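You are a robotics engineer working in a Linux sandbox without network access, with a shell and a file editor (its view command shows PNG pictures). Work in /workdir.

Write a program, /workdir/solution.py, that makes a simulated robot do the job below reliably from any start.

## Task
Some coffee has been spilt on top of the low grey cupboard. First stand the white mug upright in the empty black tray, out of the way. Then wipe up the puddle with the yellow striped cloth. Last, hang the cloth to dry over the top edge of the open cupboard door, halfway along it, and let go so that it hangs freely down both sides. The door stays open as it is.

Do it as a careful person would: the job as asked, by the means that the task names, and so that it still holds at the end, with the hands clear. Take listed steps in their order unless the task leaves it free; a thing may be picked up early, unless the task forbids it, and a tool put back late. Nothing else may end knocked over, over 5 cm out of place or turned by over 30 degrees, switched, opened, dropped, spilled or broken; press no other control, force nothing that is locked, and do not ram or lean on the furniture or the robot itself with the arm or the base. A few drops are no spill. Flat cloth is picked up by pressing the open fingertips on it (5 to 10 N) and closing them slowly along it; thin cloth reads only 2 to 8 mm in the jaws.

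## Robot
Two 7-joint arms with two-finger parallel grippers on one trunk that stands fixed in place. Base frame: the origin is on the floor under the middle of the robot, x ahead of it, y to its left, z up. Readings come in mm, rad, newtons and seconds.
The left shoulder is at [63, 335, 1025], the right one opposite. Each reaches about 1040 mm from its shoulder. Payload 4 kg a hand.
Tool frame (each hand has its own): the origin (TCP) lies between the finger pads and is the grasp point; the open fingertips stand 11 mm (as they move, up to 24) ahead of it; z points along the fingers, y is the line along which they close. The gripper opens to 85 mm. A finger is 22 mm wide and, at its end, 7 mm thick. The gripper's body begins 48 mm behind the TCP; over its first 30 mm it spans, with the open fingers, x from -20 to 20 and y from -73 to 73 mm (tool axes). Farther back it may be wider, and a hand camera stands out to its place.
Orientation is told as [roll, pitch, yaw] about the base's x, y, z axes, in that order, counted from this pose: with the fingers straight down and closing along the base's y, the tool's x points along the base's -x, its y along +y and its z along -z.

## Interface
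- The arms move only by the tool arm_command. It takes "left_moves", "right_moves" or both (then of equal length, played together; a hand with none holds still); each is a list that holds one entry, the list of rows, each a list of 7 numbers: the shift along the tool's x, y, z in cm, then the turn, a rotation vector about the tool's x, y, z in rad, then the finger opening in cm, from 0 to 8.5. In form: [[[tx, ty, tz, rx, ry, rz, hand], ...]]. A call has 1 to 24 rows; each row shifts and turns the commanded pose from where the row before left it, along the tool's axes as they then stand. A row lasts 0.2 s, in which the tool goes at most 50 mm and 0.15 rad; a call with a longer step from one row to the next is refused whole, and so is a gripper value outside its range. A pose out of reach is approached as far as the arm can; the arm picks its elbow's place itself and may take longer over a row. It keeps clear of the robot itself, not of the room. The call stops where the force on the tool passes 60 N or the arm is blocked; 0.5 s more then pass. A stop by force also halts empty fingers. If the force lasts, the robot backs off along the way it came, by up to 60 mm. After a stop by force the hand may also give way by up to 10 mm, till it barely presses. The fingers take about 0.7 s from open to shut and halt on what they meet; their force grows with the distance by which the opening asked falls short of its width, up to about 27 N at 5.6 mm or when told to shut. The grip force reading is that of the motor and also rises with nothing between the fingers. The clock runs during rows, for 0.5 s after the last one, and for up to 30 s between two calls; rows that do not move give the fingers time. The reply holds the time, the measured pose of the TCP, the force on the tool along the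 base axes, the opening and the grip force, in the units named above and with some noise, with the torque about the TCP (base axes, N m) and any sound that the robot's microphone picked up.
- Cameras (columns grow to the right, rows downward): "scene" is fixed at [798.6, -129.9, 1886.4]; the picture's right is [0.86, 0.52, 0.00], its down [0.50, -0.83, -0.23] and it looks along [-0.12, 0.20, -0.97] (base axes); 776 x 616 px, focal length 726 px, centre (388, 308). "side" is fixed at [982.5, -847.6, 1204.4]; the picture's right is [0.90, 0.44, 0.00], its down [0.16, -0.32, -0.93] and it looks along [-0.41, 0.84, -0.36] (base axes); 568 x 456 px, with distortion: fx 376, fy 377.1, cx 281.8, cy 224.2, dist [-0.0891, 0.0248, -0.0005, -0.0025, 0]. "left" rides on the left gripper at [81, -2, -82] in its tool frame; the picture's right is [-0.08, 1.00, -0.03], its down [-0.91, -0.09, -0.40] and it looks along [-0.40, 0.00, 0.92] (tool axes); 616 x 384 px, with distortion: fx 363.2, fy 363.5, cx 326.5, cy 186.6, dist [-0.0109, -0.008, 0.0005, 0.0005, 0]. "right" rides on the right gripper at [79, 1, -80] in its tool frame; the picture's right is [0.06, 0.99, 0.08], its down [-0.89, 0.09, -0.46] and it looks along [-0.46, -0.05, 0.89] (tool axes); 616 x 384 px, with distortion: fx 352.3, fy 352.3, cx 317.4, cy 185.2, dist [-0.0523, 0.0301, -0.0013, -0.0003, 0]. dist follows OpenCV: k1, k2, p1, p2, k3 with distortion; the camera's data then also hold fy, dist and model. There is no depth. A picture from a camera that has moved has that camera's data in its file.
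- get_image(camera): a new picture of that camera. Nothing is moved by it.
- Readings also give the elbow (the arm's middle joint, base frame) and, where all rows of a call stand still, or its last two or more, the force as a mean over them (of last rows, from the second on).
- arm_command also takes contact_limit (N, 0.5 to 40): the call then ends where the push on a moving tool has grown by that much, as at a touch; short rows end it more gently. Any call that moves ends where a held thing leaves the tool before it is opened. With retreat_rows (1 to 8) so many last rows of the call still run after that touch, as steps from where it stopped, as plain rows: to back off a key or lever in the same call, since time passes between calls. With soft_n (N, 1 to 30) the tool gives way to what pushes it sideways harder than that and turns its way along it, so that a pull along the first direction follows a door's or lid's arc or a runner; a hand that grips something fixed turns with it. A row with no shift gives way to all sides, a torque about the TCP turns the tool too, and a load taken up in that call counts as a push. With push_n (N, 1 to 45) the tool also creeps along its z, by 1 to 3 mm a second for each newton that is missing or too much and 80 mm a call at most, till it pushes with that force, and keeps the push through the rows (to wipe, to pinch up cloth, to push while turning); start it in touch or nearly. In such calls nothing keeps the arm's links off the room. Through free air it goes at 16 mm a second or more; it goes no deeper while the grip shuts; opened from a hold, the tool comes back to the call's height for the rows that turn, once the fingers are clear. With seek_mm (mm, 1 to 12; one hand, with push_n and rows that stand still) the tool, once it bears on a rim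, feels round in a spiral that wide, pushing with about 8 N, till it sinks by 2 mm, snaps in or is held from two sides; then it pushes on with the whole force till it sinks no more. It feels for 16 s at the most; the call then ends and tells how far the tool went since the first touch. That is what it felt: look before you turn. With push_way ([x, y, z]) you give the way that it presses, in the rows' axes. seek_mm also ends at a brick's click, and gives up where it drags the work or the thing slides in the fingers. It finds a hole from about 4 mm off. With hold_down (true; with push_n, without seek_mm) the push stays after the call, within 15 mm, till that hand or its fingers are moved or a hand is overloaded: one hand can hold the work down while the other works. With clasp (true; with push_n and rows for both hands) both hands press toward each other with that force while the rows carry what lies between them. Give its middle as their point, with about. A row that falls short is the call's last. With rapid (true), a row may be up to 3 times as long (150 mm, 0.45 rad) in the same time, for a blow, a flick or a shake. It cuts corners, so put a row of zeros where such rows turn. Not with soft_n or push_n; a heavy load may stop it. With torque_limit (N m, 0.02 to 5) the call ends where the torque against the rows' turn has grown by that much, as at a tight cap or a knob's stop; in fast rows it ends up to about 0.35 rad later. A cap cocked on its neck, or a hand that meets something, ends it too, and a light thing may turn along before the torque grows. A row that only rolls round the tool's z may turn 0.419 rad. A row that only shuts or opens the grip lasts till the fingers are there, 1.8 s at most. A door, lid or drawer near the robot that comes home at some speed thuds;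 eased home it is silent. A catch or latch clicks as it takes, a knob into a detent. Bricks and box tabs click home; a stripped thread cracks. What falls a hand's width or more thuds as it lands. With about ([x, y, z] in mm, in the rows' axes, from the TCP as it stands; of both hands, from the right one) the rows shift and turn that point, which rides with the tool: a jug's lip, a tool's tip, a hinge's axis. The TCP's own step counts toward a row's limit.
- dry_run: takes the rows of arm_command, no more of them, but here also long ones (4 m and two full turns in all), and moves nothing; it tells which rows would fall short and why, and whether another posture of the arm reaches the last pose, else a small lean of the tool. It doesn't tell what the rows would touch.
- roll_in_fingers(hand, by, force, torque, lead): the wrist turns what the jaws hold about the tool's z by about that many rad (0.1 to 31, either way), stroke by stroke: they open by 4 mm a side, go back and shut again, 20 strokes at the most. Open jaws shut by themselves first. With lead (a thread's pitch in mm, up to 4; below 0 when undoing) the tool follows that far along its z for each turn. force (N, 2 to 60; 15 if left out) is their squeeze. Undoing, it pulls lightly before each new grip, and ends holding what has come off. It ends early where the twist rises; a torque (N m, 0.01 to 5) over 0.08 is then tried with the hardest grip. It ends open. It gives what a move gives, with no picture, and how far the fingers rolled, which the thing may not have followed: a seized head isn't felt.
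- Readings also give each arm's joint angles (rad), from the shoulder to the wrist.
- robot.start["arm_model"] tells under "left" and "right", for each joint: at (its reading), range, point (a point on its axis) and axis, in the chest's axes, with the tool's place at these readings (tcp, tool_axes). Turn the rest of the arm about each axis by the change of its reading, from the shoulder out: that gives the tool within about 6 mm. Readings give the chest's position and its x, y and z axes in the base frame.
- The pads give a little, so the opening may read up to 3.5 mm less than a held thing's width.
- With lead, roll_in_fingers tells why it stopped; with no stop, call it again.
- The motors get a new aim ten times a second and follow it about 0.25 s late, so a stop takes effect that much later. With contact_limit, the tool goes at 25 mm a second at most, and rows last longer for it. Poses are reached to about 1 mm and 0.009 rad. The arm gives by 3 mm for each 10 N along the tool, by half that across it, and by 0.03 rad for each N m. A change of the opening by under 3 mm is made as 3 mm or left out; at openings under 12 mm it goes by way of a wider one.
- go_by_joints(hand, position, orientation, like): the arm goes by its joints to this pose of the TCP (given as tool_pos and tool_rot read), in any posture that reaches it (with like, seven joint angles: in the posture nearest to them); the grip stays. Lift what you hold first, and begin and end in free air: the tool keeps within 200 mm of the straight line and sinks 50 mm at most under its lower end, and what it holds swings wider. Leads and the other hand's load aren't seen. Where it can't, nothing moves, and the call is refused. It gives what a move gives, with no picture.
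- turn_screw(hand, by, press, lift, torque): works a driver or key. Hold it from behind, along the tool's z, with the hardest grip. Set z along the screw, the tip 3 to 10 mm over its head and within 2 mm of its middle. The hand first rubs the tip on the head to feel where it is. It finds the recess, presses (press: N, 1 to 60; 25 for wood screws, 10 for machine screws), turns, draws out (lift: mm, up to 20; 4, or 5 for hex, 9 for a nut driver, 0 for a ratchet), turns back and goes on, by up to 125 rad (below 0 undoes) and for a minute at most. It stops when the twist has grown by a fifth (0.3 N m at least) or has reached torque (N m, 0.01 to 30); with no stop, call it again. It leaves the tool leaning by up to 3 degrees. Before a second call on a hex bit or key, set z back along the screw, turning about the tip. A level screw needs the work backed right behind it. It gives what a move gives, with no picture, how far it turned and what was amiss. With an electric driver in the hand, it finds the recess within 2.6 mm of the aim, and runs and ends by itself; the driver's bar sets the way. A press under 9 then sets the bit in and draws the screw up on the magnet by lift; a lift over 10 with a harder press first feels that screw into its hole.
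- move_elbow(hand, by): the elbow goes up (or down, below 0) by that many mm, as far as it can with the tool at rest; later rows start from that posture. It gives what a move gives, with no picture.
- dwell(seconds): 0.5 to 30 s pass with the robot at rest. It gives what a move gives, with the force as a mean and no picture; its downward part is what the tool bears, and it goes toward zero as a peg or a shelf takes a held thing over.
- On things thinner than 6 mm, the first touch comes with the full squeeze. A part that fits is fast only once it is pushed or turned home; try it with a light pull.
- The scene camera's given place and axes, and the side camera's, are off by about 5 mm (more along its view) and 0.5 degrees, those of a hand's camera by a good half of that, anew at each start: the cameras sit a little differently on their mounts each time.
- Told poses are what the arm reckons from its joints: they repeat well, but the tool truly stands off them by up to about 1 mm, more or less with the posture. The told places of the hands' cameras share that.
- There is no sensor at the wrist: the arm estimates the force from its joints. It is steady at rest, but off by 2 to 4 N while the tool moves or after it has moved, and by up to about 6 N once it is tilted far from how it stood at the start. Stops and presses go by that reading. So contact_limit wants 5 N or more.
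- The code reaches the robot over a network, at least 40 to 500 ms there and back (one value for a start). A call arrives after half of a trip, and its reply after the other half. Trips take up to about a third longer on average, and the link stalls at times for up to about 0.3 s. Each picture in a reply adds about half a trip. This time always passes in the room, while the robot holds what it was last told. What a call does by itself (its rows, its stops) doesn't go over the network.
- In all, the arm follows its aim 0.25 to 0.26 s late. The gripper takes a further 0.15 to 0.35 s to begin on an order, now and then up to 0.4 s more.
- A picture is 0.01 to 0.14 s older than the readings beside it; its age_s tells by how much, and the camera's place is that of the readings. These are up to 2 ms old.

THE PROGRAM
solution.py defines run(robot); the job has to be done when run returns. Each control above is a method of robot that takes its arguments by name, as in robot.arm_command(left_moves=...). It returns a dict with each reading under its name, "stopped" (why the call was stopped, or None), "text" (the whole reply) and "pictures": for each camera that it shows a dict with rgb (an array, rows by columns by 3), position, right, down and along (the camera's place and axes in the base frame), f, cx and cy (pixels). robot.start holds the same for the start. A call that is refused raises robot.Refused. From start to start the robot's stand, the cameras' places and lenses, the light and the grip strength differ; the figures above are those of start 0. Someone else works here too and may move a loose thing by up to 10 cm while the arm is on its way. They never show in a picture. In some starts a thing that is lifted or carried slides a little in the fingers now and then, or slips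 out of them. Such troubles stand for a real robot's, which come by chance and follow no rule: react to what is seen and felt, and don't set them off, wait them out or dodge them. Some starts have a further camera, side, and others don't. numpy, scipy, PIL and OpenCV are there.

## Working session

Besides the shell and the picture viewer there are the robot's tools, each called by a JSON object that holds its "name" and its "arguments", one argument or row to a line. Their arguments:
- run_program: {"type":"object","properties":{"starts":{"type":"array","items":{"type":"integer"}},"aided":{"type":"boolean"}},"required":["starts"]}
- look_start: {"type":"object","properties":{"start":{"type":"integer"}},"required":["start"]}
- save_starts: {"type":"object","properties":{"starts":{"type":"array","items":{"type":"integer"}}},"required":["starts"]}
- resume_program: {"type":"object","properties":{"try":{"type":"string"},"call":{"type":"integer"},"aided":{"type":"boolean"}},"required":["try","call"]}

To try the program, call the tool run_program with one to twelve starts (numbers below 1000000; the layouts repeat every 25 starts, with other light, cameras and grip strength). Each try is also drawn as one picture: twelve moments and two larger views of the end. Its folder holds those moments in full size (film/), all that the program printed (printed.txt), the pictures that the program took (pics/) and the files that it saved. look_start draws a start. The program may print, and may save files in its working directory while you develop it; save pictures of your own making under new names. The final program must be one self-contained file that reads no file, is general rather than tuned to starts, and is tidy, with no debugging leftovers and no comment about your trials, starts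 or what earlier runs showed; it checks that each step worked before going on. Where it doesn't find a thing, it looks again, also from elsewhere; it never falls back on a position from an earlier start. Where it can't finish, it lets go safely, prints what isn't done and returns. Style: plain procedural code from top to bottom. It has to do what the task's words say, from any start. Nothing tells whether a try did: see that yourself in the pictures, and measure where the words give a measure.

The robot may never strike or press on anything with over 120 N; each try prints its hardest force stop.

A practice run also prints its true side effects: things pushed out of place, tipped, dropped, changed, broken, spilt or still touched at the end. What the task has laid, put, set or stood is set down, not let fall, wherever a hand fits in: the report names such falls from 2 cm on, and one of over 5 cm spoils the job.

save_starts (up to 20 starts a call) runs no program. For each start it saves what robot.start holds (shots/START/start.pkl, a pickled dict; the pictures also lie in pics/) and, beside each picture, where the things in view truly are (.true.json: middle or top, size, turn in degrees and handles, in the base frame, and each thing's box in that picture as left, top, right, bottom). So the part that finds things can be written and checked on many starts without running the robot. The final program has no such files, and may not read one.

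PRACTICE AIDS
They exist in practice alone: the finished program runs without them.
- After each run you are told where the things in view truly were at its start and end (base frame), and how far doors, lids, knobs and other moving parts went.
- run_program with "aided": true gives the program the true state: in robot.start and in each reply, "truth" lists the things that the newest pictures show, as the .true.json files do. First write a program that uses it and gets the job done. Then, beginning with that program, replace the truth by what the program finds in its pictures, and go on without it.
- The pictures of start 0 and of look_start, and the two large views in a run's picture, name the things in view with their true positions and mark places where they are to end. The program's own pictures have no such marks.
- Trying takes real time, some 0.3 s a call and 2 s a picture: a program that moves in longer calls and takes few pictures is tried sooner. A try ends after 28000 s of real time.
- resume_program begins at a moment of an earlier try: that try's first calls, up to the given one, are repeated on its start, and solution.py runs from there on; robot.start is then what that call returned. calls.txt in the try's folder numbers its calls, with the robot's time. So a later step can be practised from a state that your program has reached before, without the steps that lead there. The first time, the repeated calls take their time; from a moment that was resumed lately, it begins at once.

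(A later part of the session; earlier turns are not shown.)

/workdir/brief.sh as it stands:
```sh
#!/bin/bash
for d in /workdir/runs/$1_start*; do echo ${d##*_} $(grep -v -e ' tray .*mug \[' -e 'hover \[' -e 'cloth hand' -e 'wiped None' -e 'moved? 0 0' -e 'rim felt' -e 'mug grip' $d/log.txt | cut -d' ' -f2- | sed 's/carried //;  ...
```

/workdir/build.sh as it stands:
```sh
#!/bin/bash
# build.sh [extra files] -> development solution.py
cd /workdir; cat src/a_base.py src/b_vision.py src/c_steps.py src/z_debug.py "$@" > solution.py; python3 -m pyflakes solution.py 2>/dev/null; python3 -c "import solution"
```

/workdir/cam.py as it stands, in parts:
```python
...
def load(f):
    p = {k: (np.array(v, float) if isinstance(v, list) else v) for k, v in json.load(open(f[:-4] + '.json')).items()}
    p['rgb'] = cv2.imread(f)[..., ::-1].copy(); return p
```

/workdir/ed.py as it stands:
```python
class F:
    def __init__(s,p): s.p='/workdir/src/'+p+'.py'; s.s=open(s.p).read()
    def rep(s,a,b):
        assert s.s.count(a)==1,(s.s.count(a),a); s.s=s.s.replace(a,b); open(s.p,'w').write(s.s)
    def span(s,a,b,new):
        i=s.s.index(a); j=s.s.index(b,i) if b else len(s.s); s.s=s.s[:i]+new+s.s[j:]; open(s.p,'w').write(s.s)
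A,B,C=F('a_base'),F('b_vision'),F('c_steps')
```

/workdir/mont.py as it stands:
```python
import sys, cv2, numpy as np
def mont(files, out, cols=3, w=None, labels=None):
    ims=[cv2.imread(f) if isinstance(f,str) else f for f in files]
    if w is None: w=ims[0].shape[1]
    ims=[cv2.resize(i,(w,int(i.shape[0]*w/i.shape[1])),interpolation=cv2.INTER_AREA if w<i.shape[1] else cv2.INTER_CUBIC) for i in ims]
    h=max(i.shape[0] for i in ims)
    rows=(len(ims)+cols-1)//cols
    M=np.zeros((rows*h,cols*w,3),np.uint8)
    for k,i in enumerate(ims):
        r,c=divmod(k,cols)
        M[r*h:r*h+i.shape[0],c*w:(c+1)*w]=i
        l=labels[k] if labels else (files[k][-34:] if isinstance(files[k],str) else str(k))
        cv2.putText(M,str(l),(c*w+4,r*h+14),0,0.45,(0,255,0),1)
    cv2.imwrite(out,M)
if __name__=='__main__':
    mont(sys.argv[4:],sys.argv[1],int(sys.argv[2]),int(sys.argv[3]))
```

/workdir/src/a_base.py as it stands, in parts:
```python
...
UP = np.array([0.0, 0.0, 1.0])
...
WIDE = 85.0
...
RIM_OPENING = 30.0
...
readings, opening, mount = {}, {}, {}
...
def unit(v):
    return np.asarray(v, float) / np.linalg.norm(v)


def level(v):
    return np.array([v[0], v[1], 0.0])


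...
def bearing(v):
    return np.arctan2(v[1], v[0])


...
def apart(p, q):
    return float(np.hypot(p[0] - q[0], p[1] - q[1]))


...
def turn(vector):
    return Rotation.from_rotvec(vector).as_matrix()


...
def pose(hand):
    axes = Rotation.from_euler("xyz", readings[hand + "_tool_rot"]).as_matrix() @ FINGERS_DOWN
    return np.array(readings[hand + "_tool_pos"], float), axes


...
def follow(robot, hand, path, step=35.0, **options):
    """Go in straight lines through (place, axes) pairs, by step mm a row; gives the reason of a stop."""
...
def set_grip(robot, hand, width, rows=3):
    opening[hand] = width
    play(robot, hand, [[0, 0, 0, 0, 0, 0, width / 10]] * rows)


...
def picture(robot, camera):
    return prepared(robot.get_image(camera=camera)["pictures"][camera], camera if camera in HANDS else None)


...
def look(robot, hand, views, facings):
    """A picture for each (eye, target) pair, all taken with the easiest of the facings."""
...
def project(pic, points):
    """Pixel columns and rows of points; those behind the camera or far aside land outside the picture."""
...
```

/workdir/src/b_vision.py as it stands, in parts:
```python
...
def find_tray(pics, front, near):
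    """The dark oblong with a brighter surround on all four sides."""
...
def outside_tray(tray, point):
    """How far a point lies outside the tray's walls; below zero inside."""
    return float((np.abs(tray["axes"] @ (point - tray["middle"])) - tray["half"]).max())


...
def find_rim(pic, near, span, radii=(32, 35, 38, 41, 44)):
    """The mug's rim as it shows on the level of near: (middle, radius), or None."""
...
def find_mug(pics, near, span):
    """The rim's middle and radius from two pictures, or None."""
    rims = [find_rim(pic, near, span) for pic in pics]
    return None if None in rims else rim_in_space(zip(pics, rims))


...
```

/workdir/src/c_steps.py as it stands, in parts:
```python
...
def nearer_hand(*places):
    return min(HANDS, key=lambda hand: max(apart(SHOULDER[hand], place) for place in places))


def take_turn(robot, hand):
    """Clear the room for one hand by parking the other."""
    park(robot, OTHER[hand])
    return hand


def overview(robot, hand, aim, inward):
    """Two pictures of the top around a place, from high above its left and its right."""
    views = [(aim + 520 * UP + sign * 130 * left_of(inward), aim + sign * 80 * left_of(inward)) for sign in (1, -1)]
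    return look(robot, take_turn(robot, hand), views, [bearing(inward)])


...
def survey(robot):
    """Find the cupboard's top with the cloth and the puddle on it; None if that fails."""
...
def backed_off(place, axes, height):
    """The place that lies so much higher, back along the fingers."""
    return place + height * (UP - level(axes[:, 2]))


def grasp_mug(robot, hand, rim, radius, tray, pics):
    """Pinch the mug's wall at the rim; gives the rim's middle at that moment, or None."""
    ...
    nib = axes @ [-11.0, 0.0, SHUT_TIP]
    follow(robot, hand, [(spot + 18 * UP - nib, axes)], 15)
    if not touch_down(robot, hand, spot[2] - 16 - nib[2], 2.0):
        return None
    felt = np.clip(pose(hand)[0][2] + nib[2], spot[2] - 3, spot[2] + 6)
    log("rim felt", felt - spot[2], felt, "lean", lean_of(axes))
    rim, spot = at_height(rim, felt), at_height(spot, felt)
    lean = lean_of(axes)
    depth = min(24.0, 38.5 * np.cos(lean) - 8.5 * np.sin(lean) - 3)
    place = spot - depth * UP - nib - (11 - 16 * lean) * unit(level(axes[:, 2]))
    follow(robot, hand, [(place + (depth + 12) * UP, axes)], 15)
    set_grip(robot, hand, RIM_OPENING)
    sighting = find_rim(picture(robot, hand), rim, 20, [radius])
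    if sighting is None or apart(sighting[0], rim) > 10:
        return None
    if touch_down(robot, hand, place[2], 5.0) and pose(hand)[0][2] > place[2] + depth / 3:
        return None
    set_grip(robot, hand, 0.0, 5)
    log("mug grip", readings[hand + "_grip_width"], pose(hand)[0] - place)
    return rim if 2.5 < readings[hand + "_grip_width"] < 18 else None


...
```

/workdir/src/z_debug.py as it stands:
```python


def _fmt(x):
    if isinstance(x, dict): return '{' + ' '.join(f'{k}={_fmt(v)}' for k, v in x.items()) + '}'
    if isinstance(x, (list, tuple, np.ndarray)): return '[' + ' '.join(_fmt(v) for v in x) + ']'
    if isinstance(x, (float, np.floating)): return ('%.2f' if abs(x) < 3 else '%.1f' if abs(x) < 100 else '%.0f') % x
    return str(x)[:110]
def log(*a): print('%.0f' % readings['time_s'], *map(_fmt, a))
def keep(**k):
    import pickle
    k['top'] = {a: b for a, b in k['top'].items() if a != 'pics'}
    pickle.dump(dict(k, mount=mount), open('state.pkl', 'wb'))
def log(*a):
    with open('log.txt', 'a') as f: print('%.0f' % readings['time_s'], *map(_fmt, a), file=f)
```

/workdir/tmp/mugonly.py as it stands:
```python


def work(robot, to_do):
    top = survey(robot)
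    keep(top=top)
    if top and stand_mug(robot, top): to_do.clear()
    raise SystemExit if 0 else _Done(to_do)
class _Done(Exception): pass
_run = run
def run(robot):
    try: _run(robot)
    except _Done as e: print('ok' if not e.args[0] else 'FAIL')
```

{"name": "resume_program", "arguments": {
  "try": "029_start35",
  "call": 24,
  "aided": true
}}

```text
start 35: the program ran to its end; ended at 63 s after 6 calls; force stops 0; side effects: mug is still touched; picture: runs/030_start35/film.png
truly, at the start (base frame, mm): mug middle [554.0, 613.0, 775.0], turned 34.0 degrees; tray top [307.0, 680.0, 734.0], turned -38.0 degrees; dish cloth middle [662.0, 385.0, 730.0], its own corners [[447.0, 330.0, 730.0], [708.0, 177.0, 731.0], [867.0, 436.0, 730.0], [605.0, 589.0, 730.0]], 100% lying open; letter tray middle [307.0, 680.0, 762.0], turned -38.0 degrees
truly, at the end (base frame, mm): mug middle [306.0, 706.0, 779.0], turned 57.0 degrees; tray top [307.0, 680.0, 734.0], turned -38.0 degrees; dish cloth middle [662.0, 385.0, 730.0], its own corners [[447.0, 330.0, 730.0], [708.0, 177.0, 731.0], [867.0, 436.0, 730.0], [605.0, 589.0, 730.0]], 100% lying open; letter tray middle [307.0, 680.0, 762.0], turned -38.0 degrees; smeared printout middle [48.0, 838.0, 730.0], its own corners [[-125.0, 782.0, 730.0], [43.0, 656.0, 730.0], [221.0, 893.0, 730.0], [53.0, 1019.0, 730.0]], 100% lying open
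{'centre': [304.0, 706.0, 780.0], 'yaw': 57.0, 'tilt': 2, 'foot_top_z': [732.0, 827.0], 'handles': [[332.0, 749.0, 787.0]]} 0 [-0.35, -0.32, -0.05] [-0.8, 2.5, -1.6] 3.5 92.9
None [268.8 713.7 846.5]
{'centre': [306.0, 706.0, 779.0], 'yaw': 57.0, 'tilt': 1, 'foot_top_z': [733.0, 825.0], 'handles': [[334.0, 748.0, 786.0]]} 3.5 [-0.7, 1.0, 4.3]
None [269.1 713.9 846.3]
{'centre': [306.0, 706.0, 779.0], 'yaw': 57.0, 'tilt': 0, 'foot_top_z': [733.0, 825.0], 'handles': [[334.0, 749.0, 786.0]]} 3.5 [-2.6, 1.5, 11.3]
[269.0, 712.9, 848.6]
```

```bash
cd /workdir && python3 mont.py tmp/m.png 2 616 runs/029_start57/pics/023_left.png runs/029_start57/pics/046_left.png $(ls runs/030_start35/pics/*left.png | tail -1) $(ls runs/030_start35/pics/*scene.png | tail -1); python3 - <<'E'
import cv2
m=cv2.imread('/workdir/tmp/m.png'); h=m.shape[0]//2
import numpy as np
cv2.imwrite('/workdir/tmp/m.png',np.vstack([m[:384],m[h:h+384]]))
E
```

```text
(no output)
```

View /workdir/tmp/m.png

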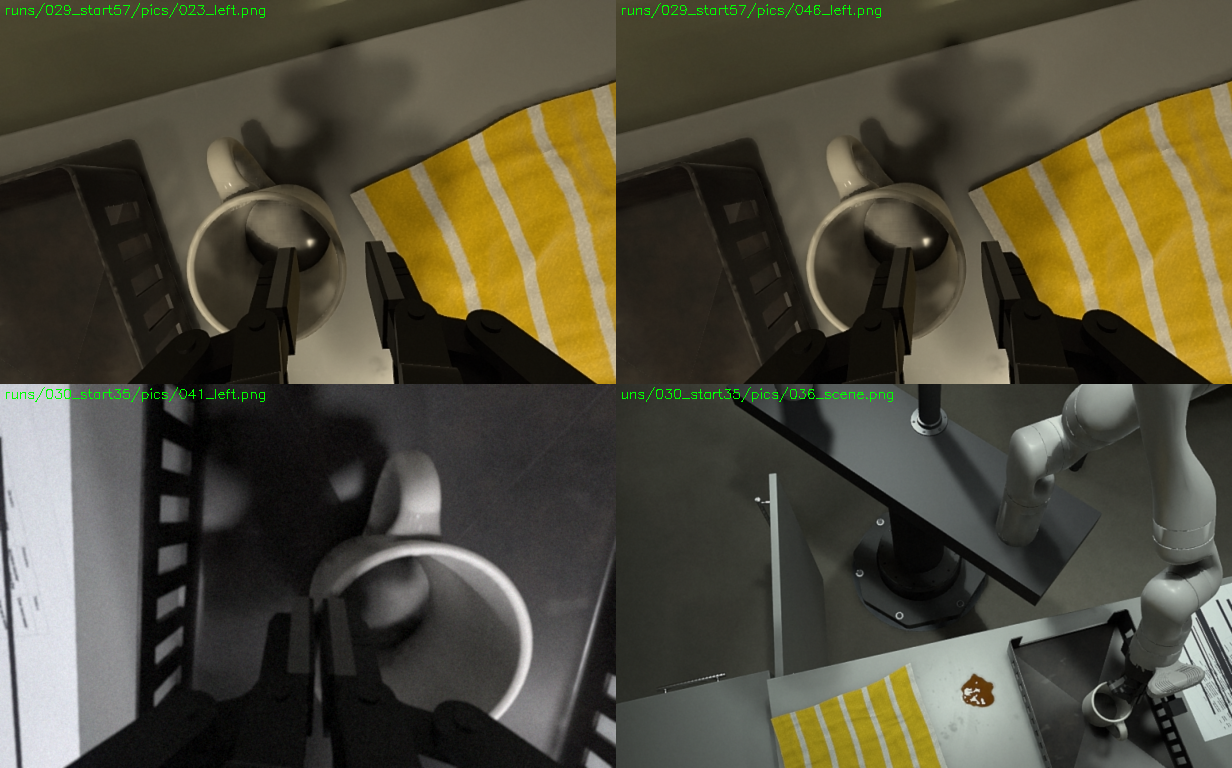

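```bash
cd /workdir && python3 - <<'E'
from ed import *
C.rep('''    sighting = find_rim(picture(robot, hand), rim, 20, [radius])
    if sighting is None or apart(sighting[0], rim) > 10:
''','''    sighting = find_rim(picture(robot, hand), rim, 110, [radius])
    if sighting is not None and apart(sighting[0], rim) > 10:
''')
C.rep('''depth = min(24.0, 38.5 * np.cos(lean) - 8.5 * np.sin(lean) - 3)''','''depth = 38.5 * np.cos(lean) - 8.5 * np.sin(lean)''')
E
./build.sh tmp/mugonly.py
```

```text
(no output)
```

{"name": "run_program", "arguments": {
  "starts": [3,35,58,59,60,61,62,63,64,75,76,77]
}}

```text
start 3: the program ran to its end; ended at 69 s after 31 calls; force stops 0; side effects: none; picture: runs/031_start3/film.png
truly, at the start (base frame, mm): mug middle [647.0, 546.0, 781.0], turned 33.0 degrees; tray top [420.0, 657.0, 734.0], turned -49.0 degrees; dish cloth middle [710.0, 299.0, 731.0], its own corners [[488.0, 287.0, 731.0], [715.0, 86.0, 731.0], [921.0, 309.0, 731.0], [694.0, 510.0, 731.0]], 100% lying open; letter tray middle [420.0, 657.0, 762.0], turned -49.0 degrees
truly, at the end (base frame, mm): mug middle [422.0, 676.0, 785.0], turned 62.0 degrees; dish cloth middle [710.0, 299.0, 731.0], its own corners [[488.0, 287.0, 731.0], [715.0, 86.0, 731.0], [921.0, 309.0, 731.0], [694.0, 510.0, 731.0]], 100% lying open
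truly, parts that move: copier power button slides from 0 (shut) to 2 (open) mm: -0 at the start, -0 to -0 on the way, -0 at the end
ok

start 35: the program ran to its end; ended at 71 s after 31 calls; force stops 0; side effects: none; picture: runs/031_start35/film.png
truly, at the start (base frame, mm): mug middle [554.0, 613.0, 775.0], turned 34.0 degrees; tray top [307.0, 680.0, 734.0], turned -38.0 degrees; dish cloth middle [662.0, 385.0, 730.0], its own corners [[447.0, 330.0, 730.0], [708.0, 177.0, 731.0], [867.0, 436.0, 730.0], [605.0, 589.0, 730.0]], 100% lying open; letter tray middle [307.0, 680.0, 762.0], turned -38.0 degrees
truly, at the end (base frame, mm): mug middle [306.0, 711.0, 779.0], turned 65.0 degrees; tray top [307.0, 680.0, 734.0], turned -38.0 degrees; dish cloth middle [662.0, 385.0, 730.0], its own corners [[447.0, 330.0, 730.0], [708.0, 177.0, 731.0], [867.0, 436.0, 730.0], [605.0, 589.0, 730.0]], 100% lying open
ok

start 58: the program ran to its end; ended at 72 s after 31 calls; force stops 0; side effects: none; picture: runs/031_start58/film.png
truly, at the start (base frame, mm): mug middle [570.0, 588.0, 767.0], turned 27.0 degrees; tray top [348.0, 670.0, 724.0], turned -46.0 degrees; dish cloth middle [660.0, 331.0, 721.0], its own corners [[439.0, 305.0, 721.0], [678.0, 118.0, 722.0], [870.0, 354.0, 721.0], [631.0, 540.0, 721.0]], 100% lying open; letter tray middle [348.0, 670.0, 751.0], turned -46.0 degrees
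truly, at the end (base frame, mm): mug middle [351.0, 683.0, 771.0], turned 51.0 degrees; tray top [348.0, 670.0, 724.0], turned -46.0 degrees; dish cloth middle [660.0, 331.0, 721.0], its own corners [[439.0, 305.0, 721.0], [678.0, 118.0, 722.0], [870.0, 354.0, 721.0], [631.0, 540.0, 721.0]], 100% lying open
ok

start 59: the program ran to its end; ended at 73 s after 31 calls; force stops 0; side effects: none; picture: runs/031_start59/film.png
truly, at the start (base frame, mm): mug middle [552.0, 603.0, 786.0], turned 37.0 degrees; tray top [312.0, 678.0, 739.0], turned -39.0 degrees; dish cloth middle [663.0, 379.0, 735.0], its own corners [[447.0, 326.0, 736.0], [707.0, 170.0, 736.0], [868.0, 427.0, 736.0], [609.0, 583.0, 736.0]], 100% lying open; letter tray middle [312.0, 678.0, 766.0], turned -39.0 degrees
truly, at the end (base frame, mm): mug middle [316.0, 704.0, 790.0], turned 65.0 degrees; tray top [312.0, 678.0, 739.0], turned -39.0 degrees; dish cloth middle [663.0, 379.0, 735.0], its own corners [[447.0, 326.0, 736.0], [707.0, 170.0, 736.0], [868.0, 427.0, 736.0], [609.0, 583.0, 736.0]], 100% lying open
ok

start 60: the program ran to its end; ended at 79 s after 31 calls; force stops 0; side effects: none; picture: runs/031_start60/film.png
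truly, at the start (base frame, mm): mug middle [554.0, 613.0, 775.0], turned 34.0 degrees; tray top [307.0, 680.0, 734.0], turned -38.0 degrees; dish cloth middle [662.0, 385.0, 730.0], its own corners [[447.0, 330.0, 730.0], [708.0, 177.0, 731.0], [867.0, 436.0, 730.0], [605.0, 589.0, 730.0]], 100% lying open; letter tray middle [307.0, 680.0, 762.0], turned -38.0 degrees
truly, at the end (base frame, mm): mug middle [309.0, 691.0, 779.0], turned 55.0 degrees; dish cloth middle [662.0, 385.0, 730.0], its own corners [[447.0, 330.0, 730.0], [708.0, 177.0, 731.0], [867.0, 436.0, 730.0], [605.0, 589.0, 730.0]], 100% lying open
ok

start 61: the program ran to its end; ended at 68 s after 31 calls; force stops 0; side effects: none; picture: runs/031_start61/film.png
truly, at the start (base frame, mm): mug middle [562.0, 602.0, 769.0], turned 59.0 degrees; tray top [327.0, 689.0, 727.0], turned -42.0 degrees; dish cloth middle [659.0, 369.0, 723.0], its own corners [[441.0, 329.0, 723.0], [691.0, 158.0, 724.0], [867.0, 405.0, 723.0], [618.0, 576.0, 723.0]], 100% lying open; letter tray middle [327.0, 689.0, 757.0], turned -42.0 degrees; smeared printout middle [80.0, 865.0, 723.0], its own corners [[-97.0, 821.0, 723.0], [62.0, 684.0, 723.0], [257.0, 908.0, 723.0], [98.0, 1046.0, 723.0]], 100% lying open; copier plug middle [304.0, 1097.0, 892.0], turned -44.0 degrees; copier cord middle [229.0, 1111.0, 754.0]
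truly, at the end (base frame, mm): mug middle [316.0, 715.0, 773.0], turned 90.0 degrees; dish cloth middle [659.0, 369.0, 723.0], its own corners [[441.0, 329.0, 723.0], [691.0, 158.0, 724.0], [867.0, 405.0, 723.0], [618.0, 576.0, 723.0]], 100% lying open
ok

start 62: the program ran to its end; ended at 82 s after 31 calls; force stops 0; side effects: none; picture: runs/031_start62/film.png
truly, at the start (base frame, mm): mug middle [852.0, -125.0, 783.0], turned 0.0 degrees; tray top [767.0, 92.0, 737.0], turned -93.0 degrees; dish cloth middle [725.0, -367.0, 733.0], its own corners [[557.0, -221.0, 733.0], [579.0, -523.0, 734.0], [882.0, -507.0, 733.0], [860.0, -205.0, 733.0]], 100% lying open; letter tray middle [767.0, 92.0, 766.0], turned -93.0 degrees
truly, at the end (base frame, mm): mug middle [791.0, 103.0, 787.0], turned 14.0 degrees; tray top [767.0, 92.0, 737.0], turned -93.0 degrees; dish cloth middle [725.0, -367.0, 733.0], its own corners [[557.0, -221.0, 733.0], [579.0, -523.0, 734.0], [882.0, -507.0, 733.0], [860.0, -205.0, 733.0]], 100% lying open
ok

start 63: the program ran to its end; ended at 73 s after 31 calls; force stops 0; side effects: none; picture: runs/031_start63/film.png
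truly, at the start (base frame, mm): mug middle [1011.0, 166.0, 782.0], turned -9.0 degrees; tray top [893.0, 386.0, 742.0], turned -84.0 degrees; dish cloth middle [928.0, -73.0, 738.0], its own corners [[739.0, 42.0, 739.0], [811.0, -252.0, 739.0], [1108.0, -185.0, 739.0], [1035.0, 109.0, 739.0]], 100% lying open; letter tray middle [893.0, 386.0, 771.0], turned -84.0 degrees
truly, at the end (base frame, mm): mug middle [917.0, 409.0, 786.0], turned 6.0 degrees; tray top [893.0, 386.0, 742.0], turned -84.0 degrees; dish cloth middle [928.0, -73.0, 738.0], its own corners [[739.0, 42.0, 739.0], [811.0, -252.0, 739.0], [1108.0, -185.0, 739.0], [1035.0, 109.0, 739.0]], 100% lying open; letter tray middle [893.0, 386.0, 771.0], turned -84.0 degrees
ok

start 64: the program ran to its end; ended at 96 s after 41 calls; force stops 0; side effects: mug tipped; mug was dropped, not set down; picture: runs/031_start64/film.png
truly, at the start (base frame, mm): mug middle [790.0, -105.0, 783.0], turned 9.0 degrees; tray top [694.0, 105.0, 740.0], turned -89.0 degrees; dish cloth middle [685.0, -356.0, 737.0], its own corners [[508.0, -223.0, 737.0], [551.0, -523.0, 738.0], [853.0, -485.0, 737.0], [809.0, -185.0, 737.0]], 100% lying open; letter tray middle [694.0, 105.0, 767.0], turned -89.0 degrees
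truly, at the end (base frame, mm): mug middle [858.0, -118.0, 766.0], turned 45.0 degrees; tray top [694.0, 105.0, 740.0], turned -89.0 degrees; dish cloth middle [685.0, -356.0, 737.0], its own corners [[508.0, -223.0, 737.0], [551.0, -523.0, 738.0], [853.0, -485.0, 737.0], [809.0, -185.0, 737.0]], 100% lying open
FAIL

start 75: the program ran to its end; ended at 82 s after 31 calls; force stops 0; side effects: none; picture: runs/031_start75/film.png
truly, at the start (base frame, mm): mug middle [1006.0, 141.0, 776.0], turned 12.0 degrees; tray top [885.0, 358.0, 731.0], turned -87.0 degrees; dish cloth middle [897.0, -103.0, 727.0], its own corners [[714.0, 22.0, 728.0], [771.0, -275.0, 728.0], [1071.0, -224.0, 728.0], [1013.0, 73.0, 728.0]], 100% lying open
truly, at the end (base frame, mm): mug middle [904.0, 371.0, 779.0], turned 26.0 degrees; tray top [885.0, 358.0, 731.0], turned -87.0 degrees; dish cloth middle [897.0, -103.0, 727.0], its own corners [[714.0, 22.0, 728.0], [771.0, -275.0, 728.0], [1071.0, -224.0, 728.0], [1013.0, 73.0, 728.0]], 100% lying open
ok

start 76: the program ran to its end; ended at 90 s after 39 calls; force stops 0; side effects: none; picture: runs/031_start76/film.png
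truly, at the start (base frame, mm): mug middle [499.0, 639.0, 775.0], turned 64.0 degrees; tray top [272.0, 704.0, 729.0], turned -39.0 degrees; dish cloth middle [623.0, 404.0, 725.0], its own corners [[407.0, 352.0, 726.0], [666.0, 195.0, 726.0], [828.0, 453.0, 726.0], [569.0, 609.0, 726.0]], 100% lying open; letter tray middle [272.0, 704.0, 756.0], turned -39.0 degrees
truly, at the end (base frame, mm): mug middle [259.0, 732.0, 778.0], turned 97.0 degrees; tray top [272.0, 704.0, 729.0], turned -39.0 degrees; dish cloth middle [623.0, 404.0, 725.0], its own corners [[407.0, 352.0, 726.0], [666.0, 195.0, 726.0], [828.0, 453.0, 726.0], [569.0, 609.0, 726.0]], 100% lying open
ok

start 77: the program ran to its end; ended at 78 s after 31 calls; force stops 0; side effects: none; picture: runs/031_start77/film.png
truly, at the start (base frame, mm): mug middle [590.0, 594.0, 782.0], turned 55.0 degrees; tray top [368.0, 688.0, 737.0], turned -45.0 degrees; dish cloth middle [684.0, 352.0, 734.0], its own corners [[464.0, 323.0, 734.0], [705.0, 140.0, 734.0], [894.0, 378.0, 734.0], [653.0, 561.0, 734.0]], 100% lying open; letter tray middle [368.0, 688.0, 765.0], turned -45.0 degrees
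truly, at the end (base frame, mm): mug middle [373.0, 711.0, 786.0], turned 80.0 degrees; tray top [368.0, 688.0, 737.0], turned -45.0 degrees; dish cloth middle [684.0, 352.0, 734.0], its own corners [[464.0, 323.0, 734.0], [705.0, 140.0, 734.0], [894.0, 378.0, 734.0], [653.0, 561.0, 734.0]], 100% lying open
ok
```

```bash
cd /workdir && ./brief.sh 031; grep -h 'mug grip' runs/031*/log.txt
```

```text
start3 0 7.7|set down 3.7|
start35 0 7.2|set down 3.8|
start58 0 7.6|set down 4.2|
start59 0 7.5|set down 4.0|
start60 0 7.2|set down 3.9|
start61 0 7.3|set down 4.1|
start62 0 8.4|set down 4.1|
start63 0 7.6|set down 7.6|
start64 STOP stopped in row 6 (right hand): the held thing left the tool|0 stopped in row 6 (right hand): the held thing left the tool|tray [704 109 775] mug None|tray [704 109 775] mug None|tray [704 109 775] mug None|tray [699 109 775] mug None|
start75 0 8.0|set down 3.9|
start76 0 7.3|set down 3.8|
start77 0 7.6|set down 3.8|
44 mug grip 7.7 [-1.12 -0.06 1.27]
46 mug grip 7.7 [-0.93 -0.26 -0.87]
46 mug grip 7.6 [-0.97 -0.29 0.27]
47 mug grip 7.5 [-0.67 -0.28 -0.47]
49 mug grip 7.2 [-0.72 -0.68 0.07]
42 mug grip 7.3 [-1.31 -0.66 -0.03]
52 mug grip 8.4 [-0.68 -0.48 0.60]
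46 mug grip 8.4 [-1.38 0.01 -0.21]
50 mug grip 8.1 [-0.30 -0.37 0.21]
52 mug grip 8.0 [0.54 -0.37 0.41]
63 mug grip 7.6 [-1.03 -0.63 -0.10]
49 mug grip 7.6 [-0.50 -0.27 -0.13]
```

```bash
cd /workdir && cat runs/031_start64/log.txt | cut -c1-150 | head -8; sed -n 19,27p runs/031_start64/calls.txt | awk '{printf "%s:%s:%s ", $1,$2,substr($4,1,3)}'; ls runs/031_start64/pics | grep png | tr '\n' ' '; python3 mont.py tmp/m.png 2 616 $(ls runs/031_start64/pics/*.png | tail -8 | head -2)
```

```text
25 tray [701 108 775] mug [[771 -107 828] 36.9]
34 hover [-0.16 -0.38 -0.35]
36 hover [0.20 0.73 -1.04]
41 rim felt 1.77 829 lean 0.44
50 mug grip 8.1 [-0.30 -0.37 0.21]
55 STOP stopped in row 6 (right hand): the held thing left the tool; the commanded pose is now the measured one
55 carried 0 stopped in row 6 (right hand): the held thing left the tool; the commanded pose is now the measured one 0.00
68 tray [704 109 775] mug None
19:49.7:arm 20:51.1:arm 21:53.1:arm 22:54.9:arm 23:57.2:arm 24:59.9:arm 25:62.1:arm 26:65.0:go_ 27:65.3:get 000_left.png 000_right.png 000_scene.png 000_side.png 005_scene.png 008_right.png 010_right.png 014_right.png 016_right.png 023_right.png 036_right.png 039_right.png 042_right.png 044_right.png 047_right.png 049_right.png 052_right.png 054_right.png 
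```

View /workdir/tmp/m.png

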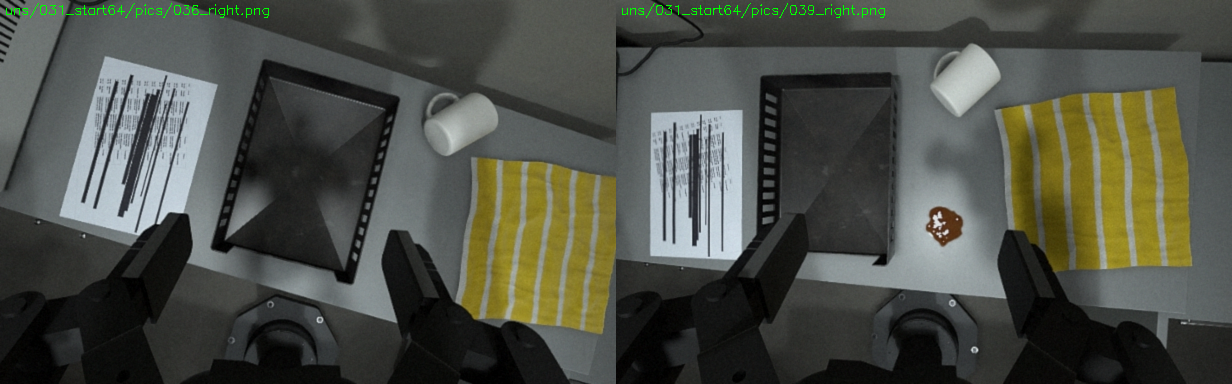

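```bash
cd /workdir && cat > tmp/q.py <<'E'
def mugt(robot, cam):
    r = robot.get_image(camera=cam); t = r['truth']; t = t['things'] if isinstance(t, dict) else t
    k = next((k for k in t if k['name'] == 'mug'), None)
    return k and [k[a] for a in k if a in ('centre','tilt','foot_top_z')]
def run(robot):
    readings.update(robot.start); opening.update(left=85., right=0.); h='right'
    def rep(): print(readings['time_s'], pose(h)[0].round(), mugt(robot,h), readings[h+'_contact_force'], readings[h+'_grip_width'], readings[h+'_gripper_force'])
    rep()
    for k in range(5):
        p,a=pose(h); s=follow(robot,h,[(p+39*unit([-80,215,0]),turn(0.05*UP)@a)],20); rep()
        if s: print(s); break
E
./build.sh tmp/q.py
```

```text
(no output)
```

{"name": "resume_program", "arguments": {
  "try": "031_start64",
  "call": 21,
  "aided": true
}}

```text
start 64: the program ran to its end; ended at 58 s after 5 calls; force stops 0; side effects: mug tipped; picture: runs/032_start64/film.png
truly, at the start (base frame, mm): mug middle [790.0, -105.0, 783.0], turned 9.0 degrees; tray top [694.0, 105.0, 740.0], turned -89.0 degrees; dish cloth middle [685.0, -356.0, 737.0], its own corners [[508.0, -223.0, 737.0], [551.0, -523.0, 738.0], [853.0, -485.0, 737.0], [809.0, -185.0, 737.0]], 100% lying open; letter tray middle [694.0, 105.0, 767.0], turned -89.0 degrees
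truly, at the end (base frame, mm): mug middle [839.0, -117.0, 766.0], turned 53.0 degrees; tray top [694.0, 105.0, 740.0], turned -89.0 degrees; dish cloth middle [685.0, -356.0, 737.0], its own corners [[508.0, -223.0, 737.0], [551.0, -523.0, 738.0], [853.0, -485.0, 737.0], [809.0, -185.0, 737.0]], 100% lying open; letter tray middle [694.0, 105.0, 767.0], turned -89.0 degrees
53.1 [ 768. -145.  916.] [[777.0, -107.0, 874.0], 0, [828.0, 921.0]] [0.6, 0.2, -6.6] 8.1 89.9
54.9 [ 754. -109.  916.] [[762.0, -70.0, 874.0], 0, [828.0, 920.0]] [1.4, -0.2, -6.2] 8.1 89.4
57.2 [740. -72. 917.] [[839.0, -117.0, 766.0], 89, [707.0, 826.0]] [2.2, -1.3, -0.7] 0.0 72.0
stopped in row 2 (right hand): the held thing left the tool; the commanded pose is now the measured one
```

```bash
cd /workdir; cat > tmp/drop.py <<'E'

import json
def mugt(r):
    t = r['truth']; t = t['things'] if isinstance(t, dict) else t
    return next((k for k in t if k['name'] == 'mug'), None)
def work(robot, to_do):
    top = survey(robot); pics, inward = top['pics'], top['front']['inward']
    aim = top["puddle"]["middle"] + 70 * inward
    tray = find_tray(pics, top["front"], aim); rim, radius = find_mug(pics, aim + 95 * UP, 400)
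    hand = take_turn(robot, nearer_hand(rim, tray["middle"]))
    keep(top=top, tray=tray, hand=hand, radius=radius, height=rim[2]-top['z'], aim=aim)
    rim = grasp_mug(robot, hand, rim, radius, tray, pics)
    if rim is None: raise _Done(1)
    p, a = pose(hand); d = unit(level(tray['middle'] - rim)); k = 0
    rng = np.random.default_rng(int(p[0] * 1000)); off = rng.choice([-1, 1, 1]) * rng.uniform(3, 25)
    while outside_tray(tray, rim + k * d) > off: k += 1
    follow(robot, hand, [(p - 30 * inward + 15 * UP, a), (p - 30 * inward + 92 * UP, a), (p + 92 * UP + k * d, a)], 15)
    set_grip(robot, hand, RIM_OPENING, 8)
    p, a = pose(hand); follow(robot, hand, [(backed_off(p, a, 100), a)]); set_grip(robot, hand, WIDE)
    overview(robot, hand, aim, inward)
    m = mugt(robot.get_image(camera=hand)); json.dump(m, open('mug.json', 'w'))
    c = np.array(m['centre']); look(robot, hand, [(c + 300 * UP, c)], [bearing(inward)])
    print(round(off), m['tilt'])
    raise _Done(0)
class _Done(Exception): pass
_run = run
def run(robot):
    try: _run(robot)
    except _Done as e: pass
E
./build.sh tmp/drop.py
```

```text
(no output)
```

{"name": "run_program", "arguments": {
  "starts": [78,79,80,81,82,84,85,87,88,100],
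  "aided": true
}}

```text
start 78: the program ran to its end; ended at 63 s after 30 calls; force stops 0; side effects: mug tipped; mug was dropped, not set down; picture: runs/033_start78/film.png
truly, at the start (base frame, mm): mug middle [647.0, 546.0, 781.0], turned 33.0 degrees; tray top [420.0, 657.0, 734.0], turned -49.0 degrees; dish cloth middle [710.0, 299.0, 731.0], its own corners [[488.0, 287.0, 731.0], [715.0, 86.0, 731.0], [921.0, 309.0, 731.0], [694.0, 510.0, 731.0]], 100% lying open; letter tray middle [420.0, 657.0, 762.0], turned -49.0 degrees
truly, at the end (base frame, mm): mug middle [481.0, 706.0, 767.0], turned 35.0 degrees; tray top [420.0, 657.0, 734.0], turned -49.0 degrees; dish cloth middle [710.0, 299.0, 731.0], its own corners [[488.0, 287.0, 731.0], [715.0, 86.0, 731.0], [921.0, 309.0, 731.0], [694.0, 510.0, 731.0]], 100% lying open; letter tray middle [420.0, 657.0, 762.0], turned -49.0 degrees; smeared printout middle [196.0, 862.0, 730.0], its own corners [[16.0, 841.0, 731.0], [156.0, 685.0, 731.0], [377.0, 884.0, 730.0], [237.0, 1040.0, 730.0]], 100% lying open
-25 89

start 79: the program ran to its end; ended at 74 s after 31 calls; force stops 0; side effects: mug tipped; mug was dropped, not set down; picture: runs/033_start79/film.png
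truly, at the start (base frame, mm): mug middle [850.0, -59.0, 775.0], turned 8.0 degrees; tray top [748.0, 170.0, 729.0], turned -90.0 degrees; dish cloth middle [736.0, -291.0, 725.0], its own corners [[559.0, -157.0, 726.0], [601.0, -457.0, 726.0], [903.0, -420.0, 726.0], [861.0, -121.0, 726.0]], 100% lying open; letter tray middle [748.0, 170.0, 755.0], turned -90.0 degrees
truly, at the end (base frame, mm): mug middle [810.0, 174.0, 761.0], turned -5.0 degrees; tray top [748.0, 170.0, 729.0], turned -90.0 degrees; dish cloth middle [736.0, -291.0, 725.0], its own corners [[559.0, -157.0, 726.0], [601.0, -457.0, 726.0], [903.0, -420.0, 726.0], [861.0, -121.0, 726.0]], 100% lying open; letter tray middle [748.0, 170.0, 755.0], turned -90.0 degrees; smeared printout middle [711.0, 471.0, 725.0], its own corners [[560.0, 572.0, 725.0], [565.0, 362.0, 725.0], [862.0, 369.0, 725.0], [857.0, 579.0, 725.0]], 100% lying open; copier plug middle [1034.0, 462.0, 895.0], turned -92.0 degrees
-22 89

start 80: the program ran to its end; ended at 69 s after 34 calls; force stops 0; side effects: mug tipped; mug was dropped, not set down; picture: runs/033_start80/film.png
truly, at the start (base frame, mm): mug middle [933.0, 9.0, 777.0], turned 0.0 degrees; tray top [819.0, 231.0, 737.0], turned -88.0 degrees; dish cloth middle [822.0, -230.0, 733.0], its own corners [[641.0, -102.0, 733.0], [693.0, -400.0, 734.0], [993.0, -354.0, 733.0], [942.0, -56.0, 733.0]], 100% lying open; letter tray middle [819.0, 231.0, 766.0], turned -88.0 degrees
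truly, at the end (base frame, mm): mug middle [970.0, -61.0, 761.0], turned 0.0 degrees; tray top [819.0, 231.0, 737.0], turned -88.0 degrees; dish cloth middle [822.0, -230.0, 733.0], its own corners [[641.0, -102.0, 733.0], [693.0, -400.0, 734.0], [993.0, -354.0, 733.0], [942.0, -56.0, 733.0]], 100% lying open; letter tray middle [819.0, 231.0, 766.0], turned -88.0 degrees
truly, parts that move: copier power button slides from 0 (shut) to 2 (open) mm: -0 at the start, -0 to -0 on the way, -0 at the end
8 88

start 81: the program ran to its end; ended at 71 s after 34 calls; force stops 0; side effects: mug tipped; mug was dropped, not set down; picture: runs/033_start81/film.png
truly, at the start (base frame, mm): mug middle [576.0, 558.0, 790.0], turned 43.0 degrees; tray top [346.0, 647.0, 742.0], turned -43.0 degrees; dish cloth middle [671.0, 320.0, 739.0], its own corners [[451.0, 285.0, 739.0], [697.0, 108.0, 739.0], [879.0, 352.0, 739.0], [634.0, 528.0, 739.0]], 100% lying open; letter tray middle [346.0, 647.0, 771.0], turned -43.0 degrees
truly, at the end (base frame, mm): mug middle [584.0, 565.0, 771.0], turned 46.0 degrees; tray top [341.0, 650.0, 742.0], turned -43.0 degrees; dish cloth middle [671.0, 320.0, 739.0], its own corners [[451.0, 285.0, 739.0], [697.0, 108.0, 739.0], [879.0, 352.0, 739.0], [634.0, 528.0, 739.0]], 100% lying open; letter tray middle [341.0, 650.0, 771.0], turned -43.0 degrees
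7 89

start 82: the program ran to its end; ended at 64 s after 30 calls; force stops 0; side effects: mug tipped; picture: runs/033_start82/film.png
truly, at the start (base frame, mm): mug middle [521.0, 676.0, 788.0], turned 58.0 degrees; tray top [273.0, 749.0, 744.0], turned -42.0 degrees; dish cloth middle [603.0, 427.0, 740.0], its own corners [[385.0, 389.0, 741.0], [633.0, 216.0, 741.0], [812.0, 462.0, 741.0], [563.0, 635.0, 741.0]], 100% lying open; letter tray middle [273.0, 749.0, 774.0], turned -42.0 degrees
truly, at the end (base frame, mm): mug middle [571.0, 640.0, 771.0], turned 60.0 degrees; tray top [273.0, 749.0, 744.0], turned -42.0 degrees; dish cloth middle [603.0, 427.0, 741.0], its own corners [[385.0, 389.0, 741.0], [633.0, 216.0, 741.0], [812.0, 462.0, 741.0], [562.0, 632.0, 740.0]], 100% lying open; letter tray middle [273.0, 749.0, 774.0], turned -42.0 degrees
8 88

start 84: the program ran to its end; ended at 59 s after 30 calls; force stops 0; side effects: mug tipped; picture: runs/033_start84/film.png
truly, at the start (base frame, mm): mug middle [552.0, 603.0, 786.0], turned 37.0 degrees; tray top [312.0, 678.0, 739.0], turned -39.0 degrees; dish cloth middle [663.0, 379.0, 735.0], its own corners [[447.0, 326.0, 736.0], [707.0, 170.0, 736.0], [868.0, 427.0, 736.0], [609.0, 583.0, 736.0]], 100% lying open; letter tray middle [312.0, 678.0, 766.0], turned -39.0 degrees; smeared printout middle [55.0, 839.0, 735.0], its own corners [[-119.0, 785.0, 735.0], [48.0, 657.0, 735.0], [229.0, 892.0, 735.0], [62.0, 1020.0, 735.0]], 100% lying open; copier plug middle [265.0, 1084.0, 905.0], turned -41.0 degrees; copier cord middle [189.0, 1093.0, 766.0]
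truly, at the end (base frame, mm): mug middle [540.0, 582.0, 768.0], turned 63.0 degrees; tray top [312.0, 678.0, 739.0], turned -39.0 degrees; dish cloth middle [663.0, 379.0, 735.0], its own corners [[447.0, 326.0, 736.0], [707.0, 170.0, 736.0], [868.0, 427.0, 736.0], [609.0, 583.0, 736.0]], 100% lying open; letter tray middle [312.0, 678.0, 766.0], turned -39.0 degrees
-4 89

start 85: the program ran to its end; ended at 61 s after 30 calls; force stops 0; side effects: mug tipped; picture: runs/033_start85/film.png
truly, at the start (base frame, mm): mug middle [554.0, 613.0, 775.0], turned 34.0 degrees; tray top [307.0, 680.0, 734.0], turned -38.0 degrees; dish cloth middle [662.0, 385.0, 730.0], its own corners [[447.0, 330.0, 730.0], [708.0, 177.0, 731.0], [867.0, 436.0, 730.0], [605.0, 589.0, 730.0]], 100% lying open; letter tray middle [307.0, 680.0, 762.0], turned -38.0 degrees
truly, at the end (base frame, mm): mug middle [538.0, 592.0, 759.0], turned 76.0 degrees; tray top [307.0, 680.0, 734.0], turned -38.0 degrees; dish cloth middle [662.0, 385.0, 730.0], its own corners [[447.0, 330.0, 730.0], [708.0, 177.0, 731.0], [867.0, 436.0, 730.0], [605.0, 589.0, 730.0]], 100% lying open; letter tray middle [307.0, 680.0, 762.0], turned -38.0 degrees
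13 89

start 87: the program ran to its end; ended at 67 s after 30 calls; force stops 0; side effects: mug tipped; mug was dropped, not set down; picture: runs/033_start87/film.png
truly, at the start (base frame, mm): mug middle [852.0, -125.0, 783.0], turned 0.0 degrees; tray top [767.0, 92.0, 737.0], turned -93.0 degrees; dish cloth middle [725.0, -367.0, 733.0], its own corners [[557.0, -221.0, 733.0], [579.0, -523.0, 734.0], [882.0, -507.0, 733.0], [860.0, -205.0, 733.0]], 100% lying open
truly, at the end (base frame, mm): mug middle [826.0, -230.0, 765.0], turned 3.0 degrees; tray top [767.0, 92.0, 737.0], turned -93.0 degrees; dish cloth middle [724.0, -367.0, 733.0], its own corners [[557.0, -221.0, 733.0], [579.0, -523.0, 734.0], [882.0, -507.0, 733.0], [859.0, -205.0, 733.0]], 100% lying open; letter tray middle [767.0, 92.0, 766.0], turned -93.0 degrees
11 89

start 88: the program ran to its end; ended at 70 s after 30 calls; force stops 0; side effects: mug tipped; mug was dropped, not set down; dish cloth was laid on the spill, not wiped over it; picture: runs/033_start88/film.png
truly, at the start (base frame, mm): mug middle [1011.0, 166.0, 782.0], turned -9.0 degrees; tray top [893.0, 386.0, 742.0], turned -84.0 degrees; dish cloth middle [928.0, -73.0, 738.0], its own corners [[739.0, 42.0, 739.0], [811.0, -252.0, 739.0], [1108.0, -185.0, 739.0], [1035.0, 109.0, 739.0]], 100% lying open
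truly, at the end (base frame, mm): mug middle [1005.0, 91.0, 766.0], turned 34.0 degrees; tray top [892.0, 391.0, 742.0], turned -83.0 degrees; dish cloth middle [928.0, -77.0, 740.0], its own corners [[741.0, 43.0, 739.0], [810.0, -252.0, 739.0], [1107.0, -187.0, 739.0], [1030.0, 58.0, 739.0]], 97% lying open; letter tray middle [892.0, 391.0, 771.0], turned -83.0 degrees
25 88

start 100: the program ran to its end; ended at 72 s after 34 calls; force stops 0; side effects: in tray was pushed out of place; picture: runs/033_start100/film.png
truly, at the start (base frame, mm): mug middle [1006.0, 141.0, 776.0], turned 12.0 degrees; tray top [885.0, 358.0, 731.0], turned -87.0 degrees; dish cloth middle [897.0, -103.0, 727.0], its own corners [[714.0, 22.0, 728.0], [771.0, -275.0, 728.0], [1071.0, -224.0, 728.0], [1013.0, 73.0, 728.0]], 100% lying open
truly, at the end (base frame, mm): mug middle [966.0, 250.0, 776.0], turned 19.0 degrees; tray top [872.0, 409.0, 731.0], turned -81.0 degrees; dish cloth middle [897.0, -103.0, 727.0], its own corners [[714.0, 22.0, 728.0], [771.0, -275.0, 728.0], [1071.0, -224.0, 728.0], [1013.0, 73.0, 728.0]], 100% lying open; letter tray middle [872.0, 409.0, 757.0], turned -81.0 degrees
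-15 0
```

```bash
cd /workdir && python3 - <<'E'
import glob, json, cv2, numpy as np, cam, os
from mont import mont
ims=[];ls=[]
for d in sorted(glob.glob('runs/033_start*')):
    if not os.path.exists(d+'/mug.json'): continue
    m=json.load(open(d+'/mug.json')); f=sorted(glob.glob(d+'/pics/*.png'))[-1]; p=cam.load(f)
    u,v=cam.project(p,m['centre']).astype(int); im=cv2.copyMakeBorder(cv2.imread(f),130,130,130,130,0)
    ims.append(im[v:v+260,u:u+260]); ls.append(d[-3:]+' '+str(m['tilt'])+' '+str(len(open(d+'/calls.txt').readlines())))
mont(ims,'tmp/m.png',5,280,ls)
E
```

```text
(no output)
```

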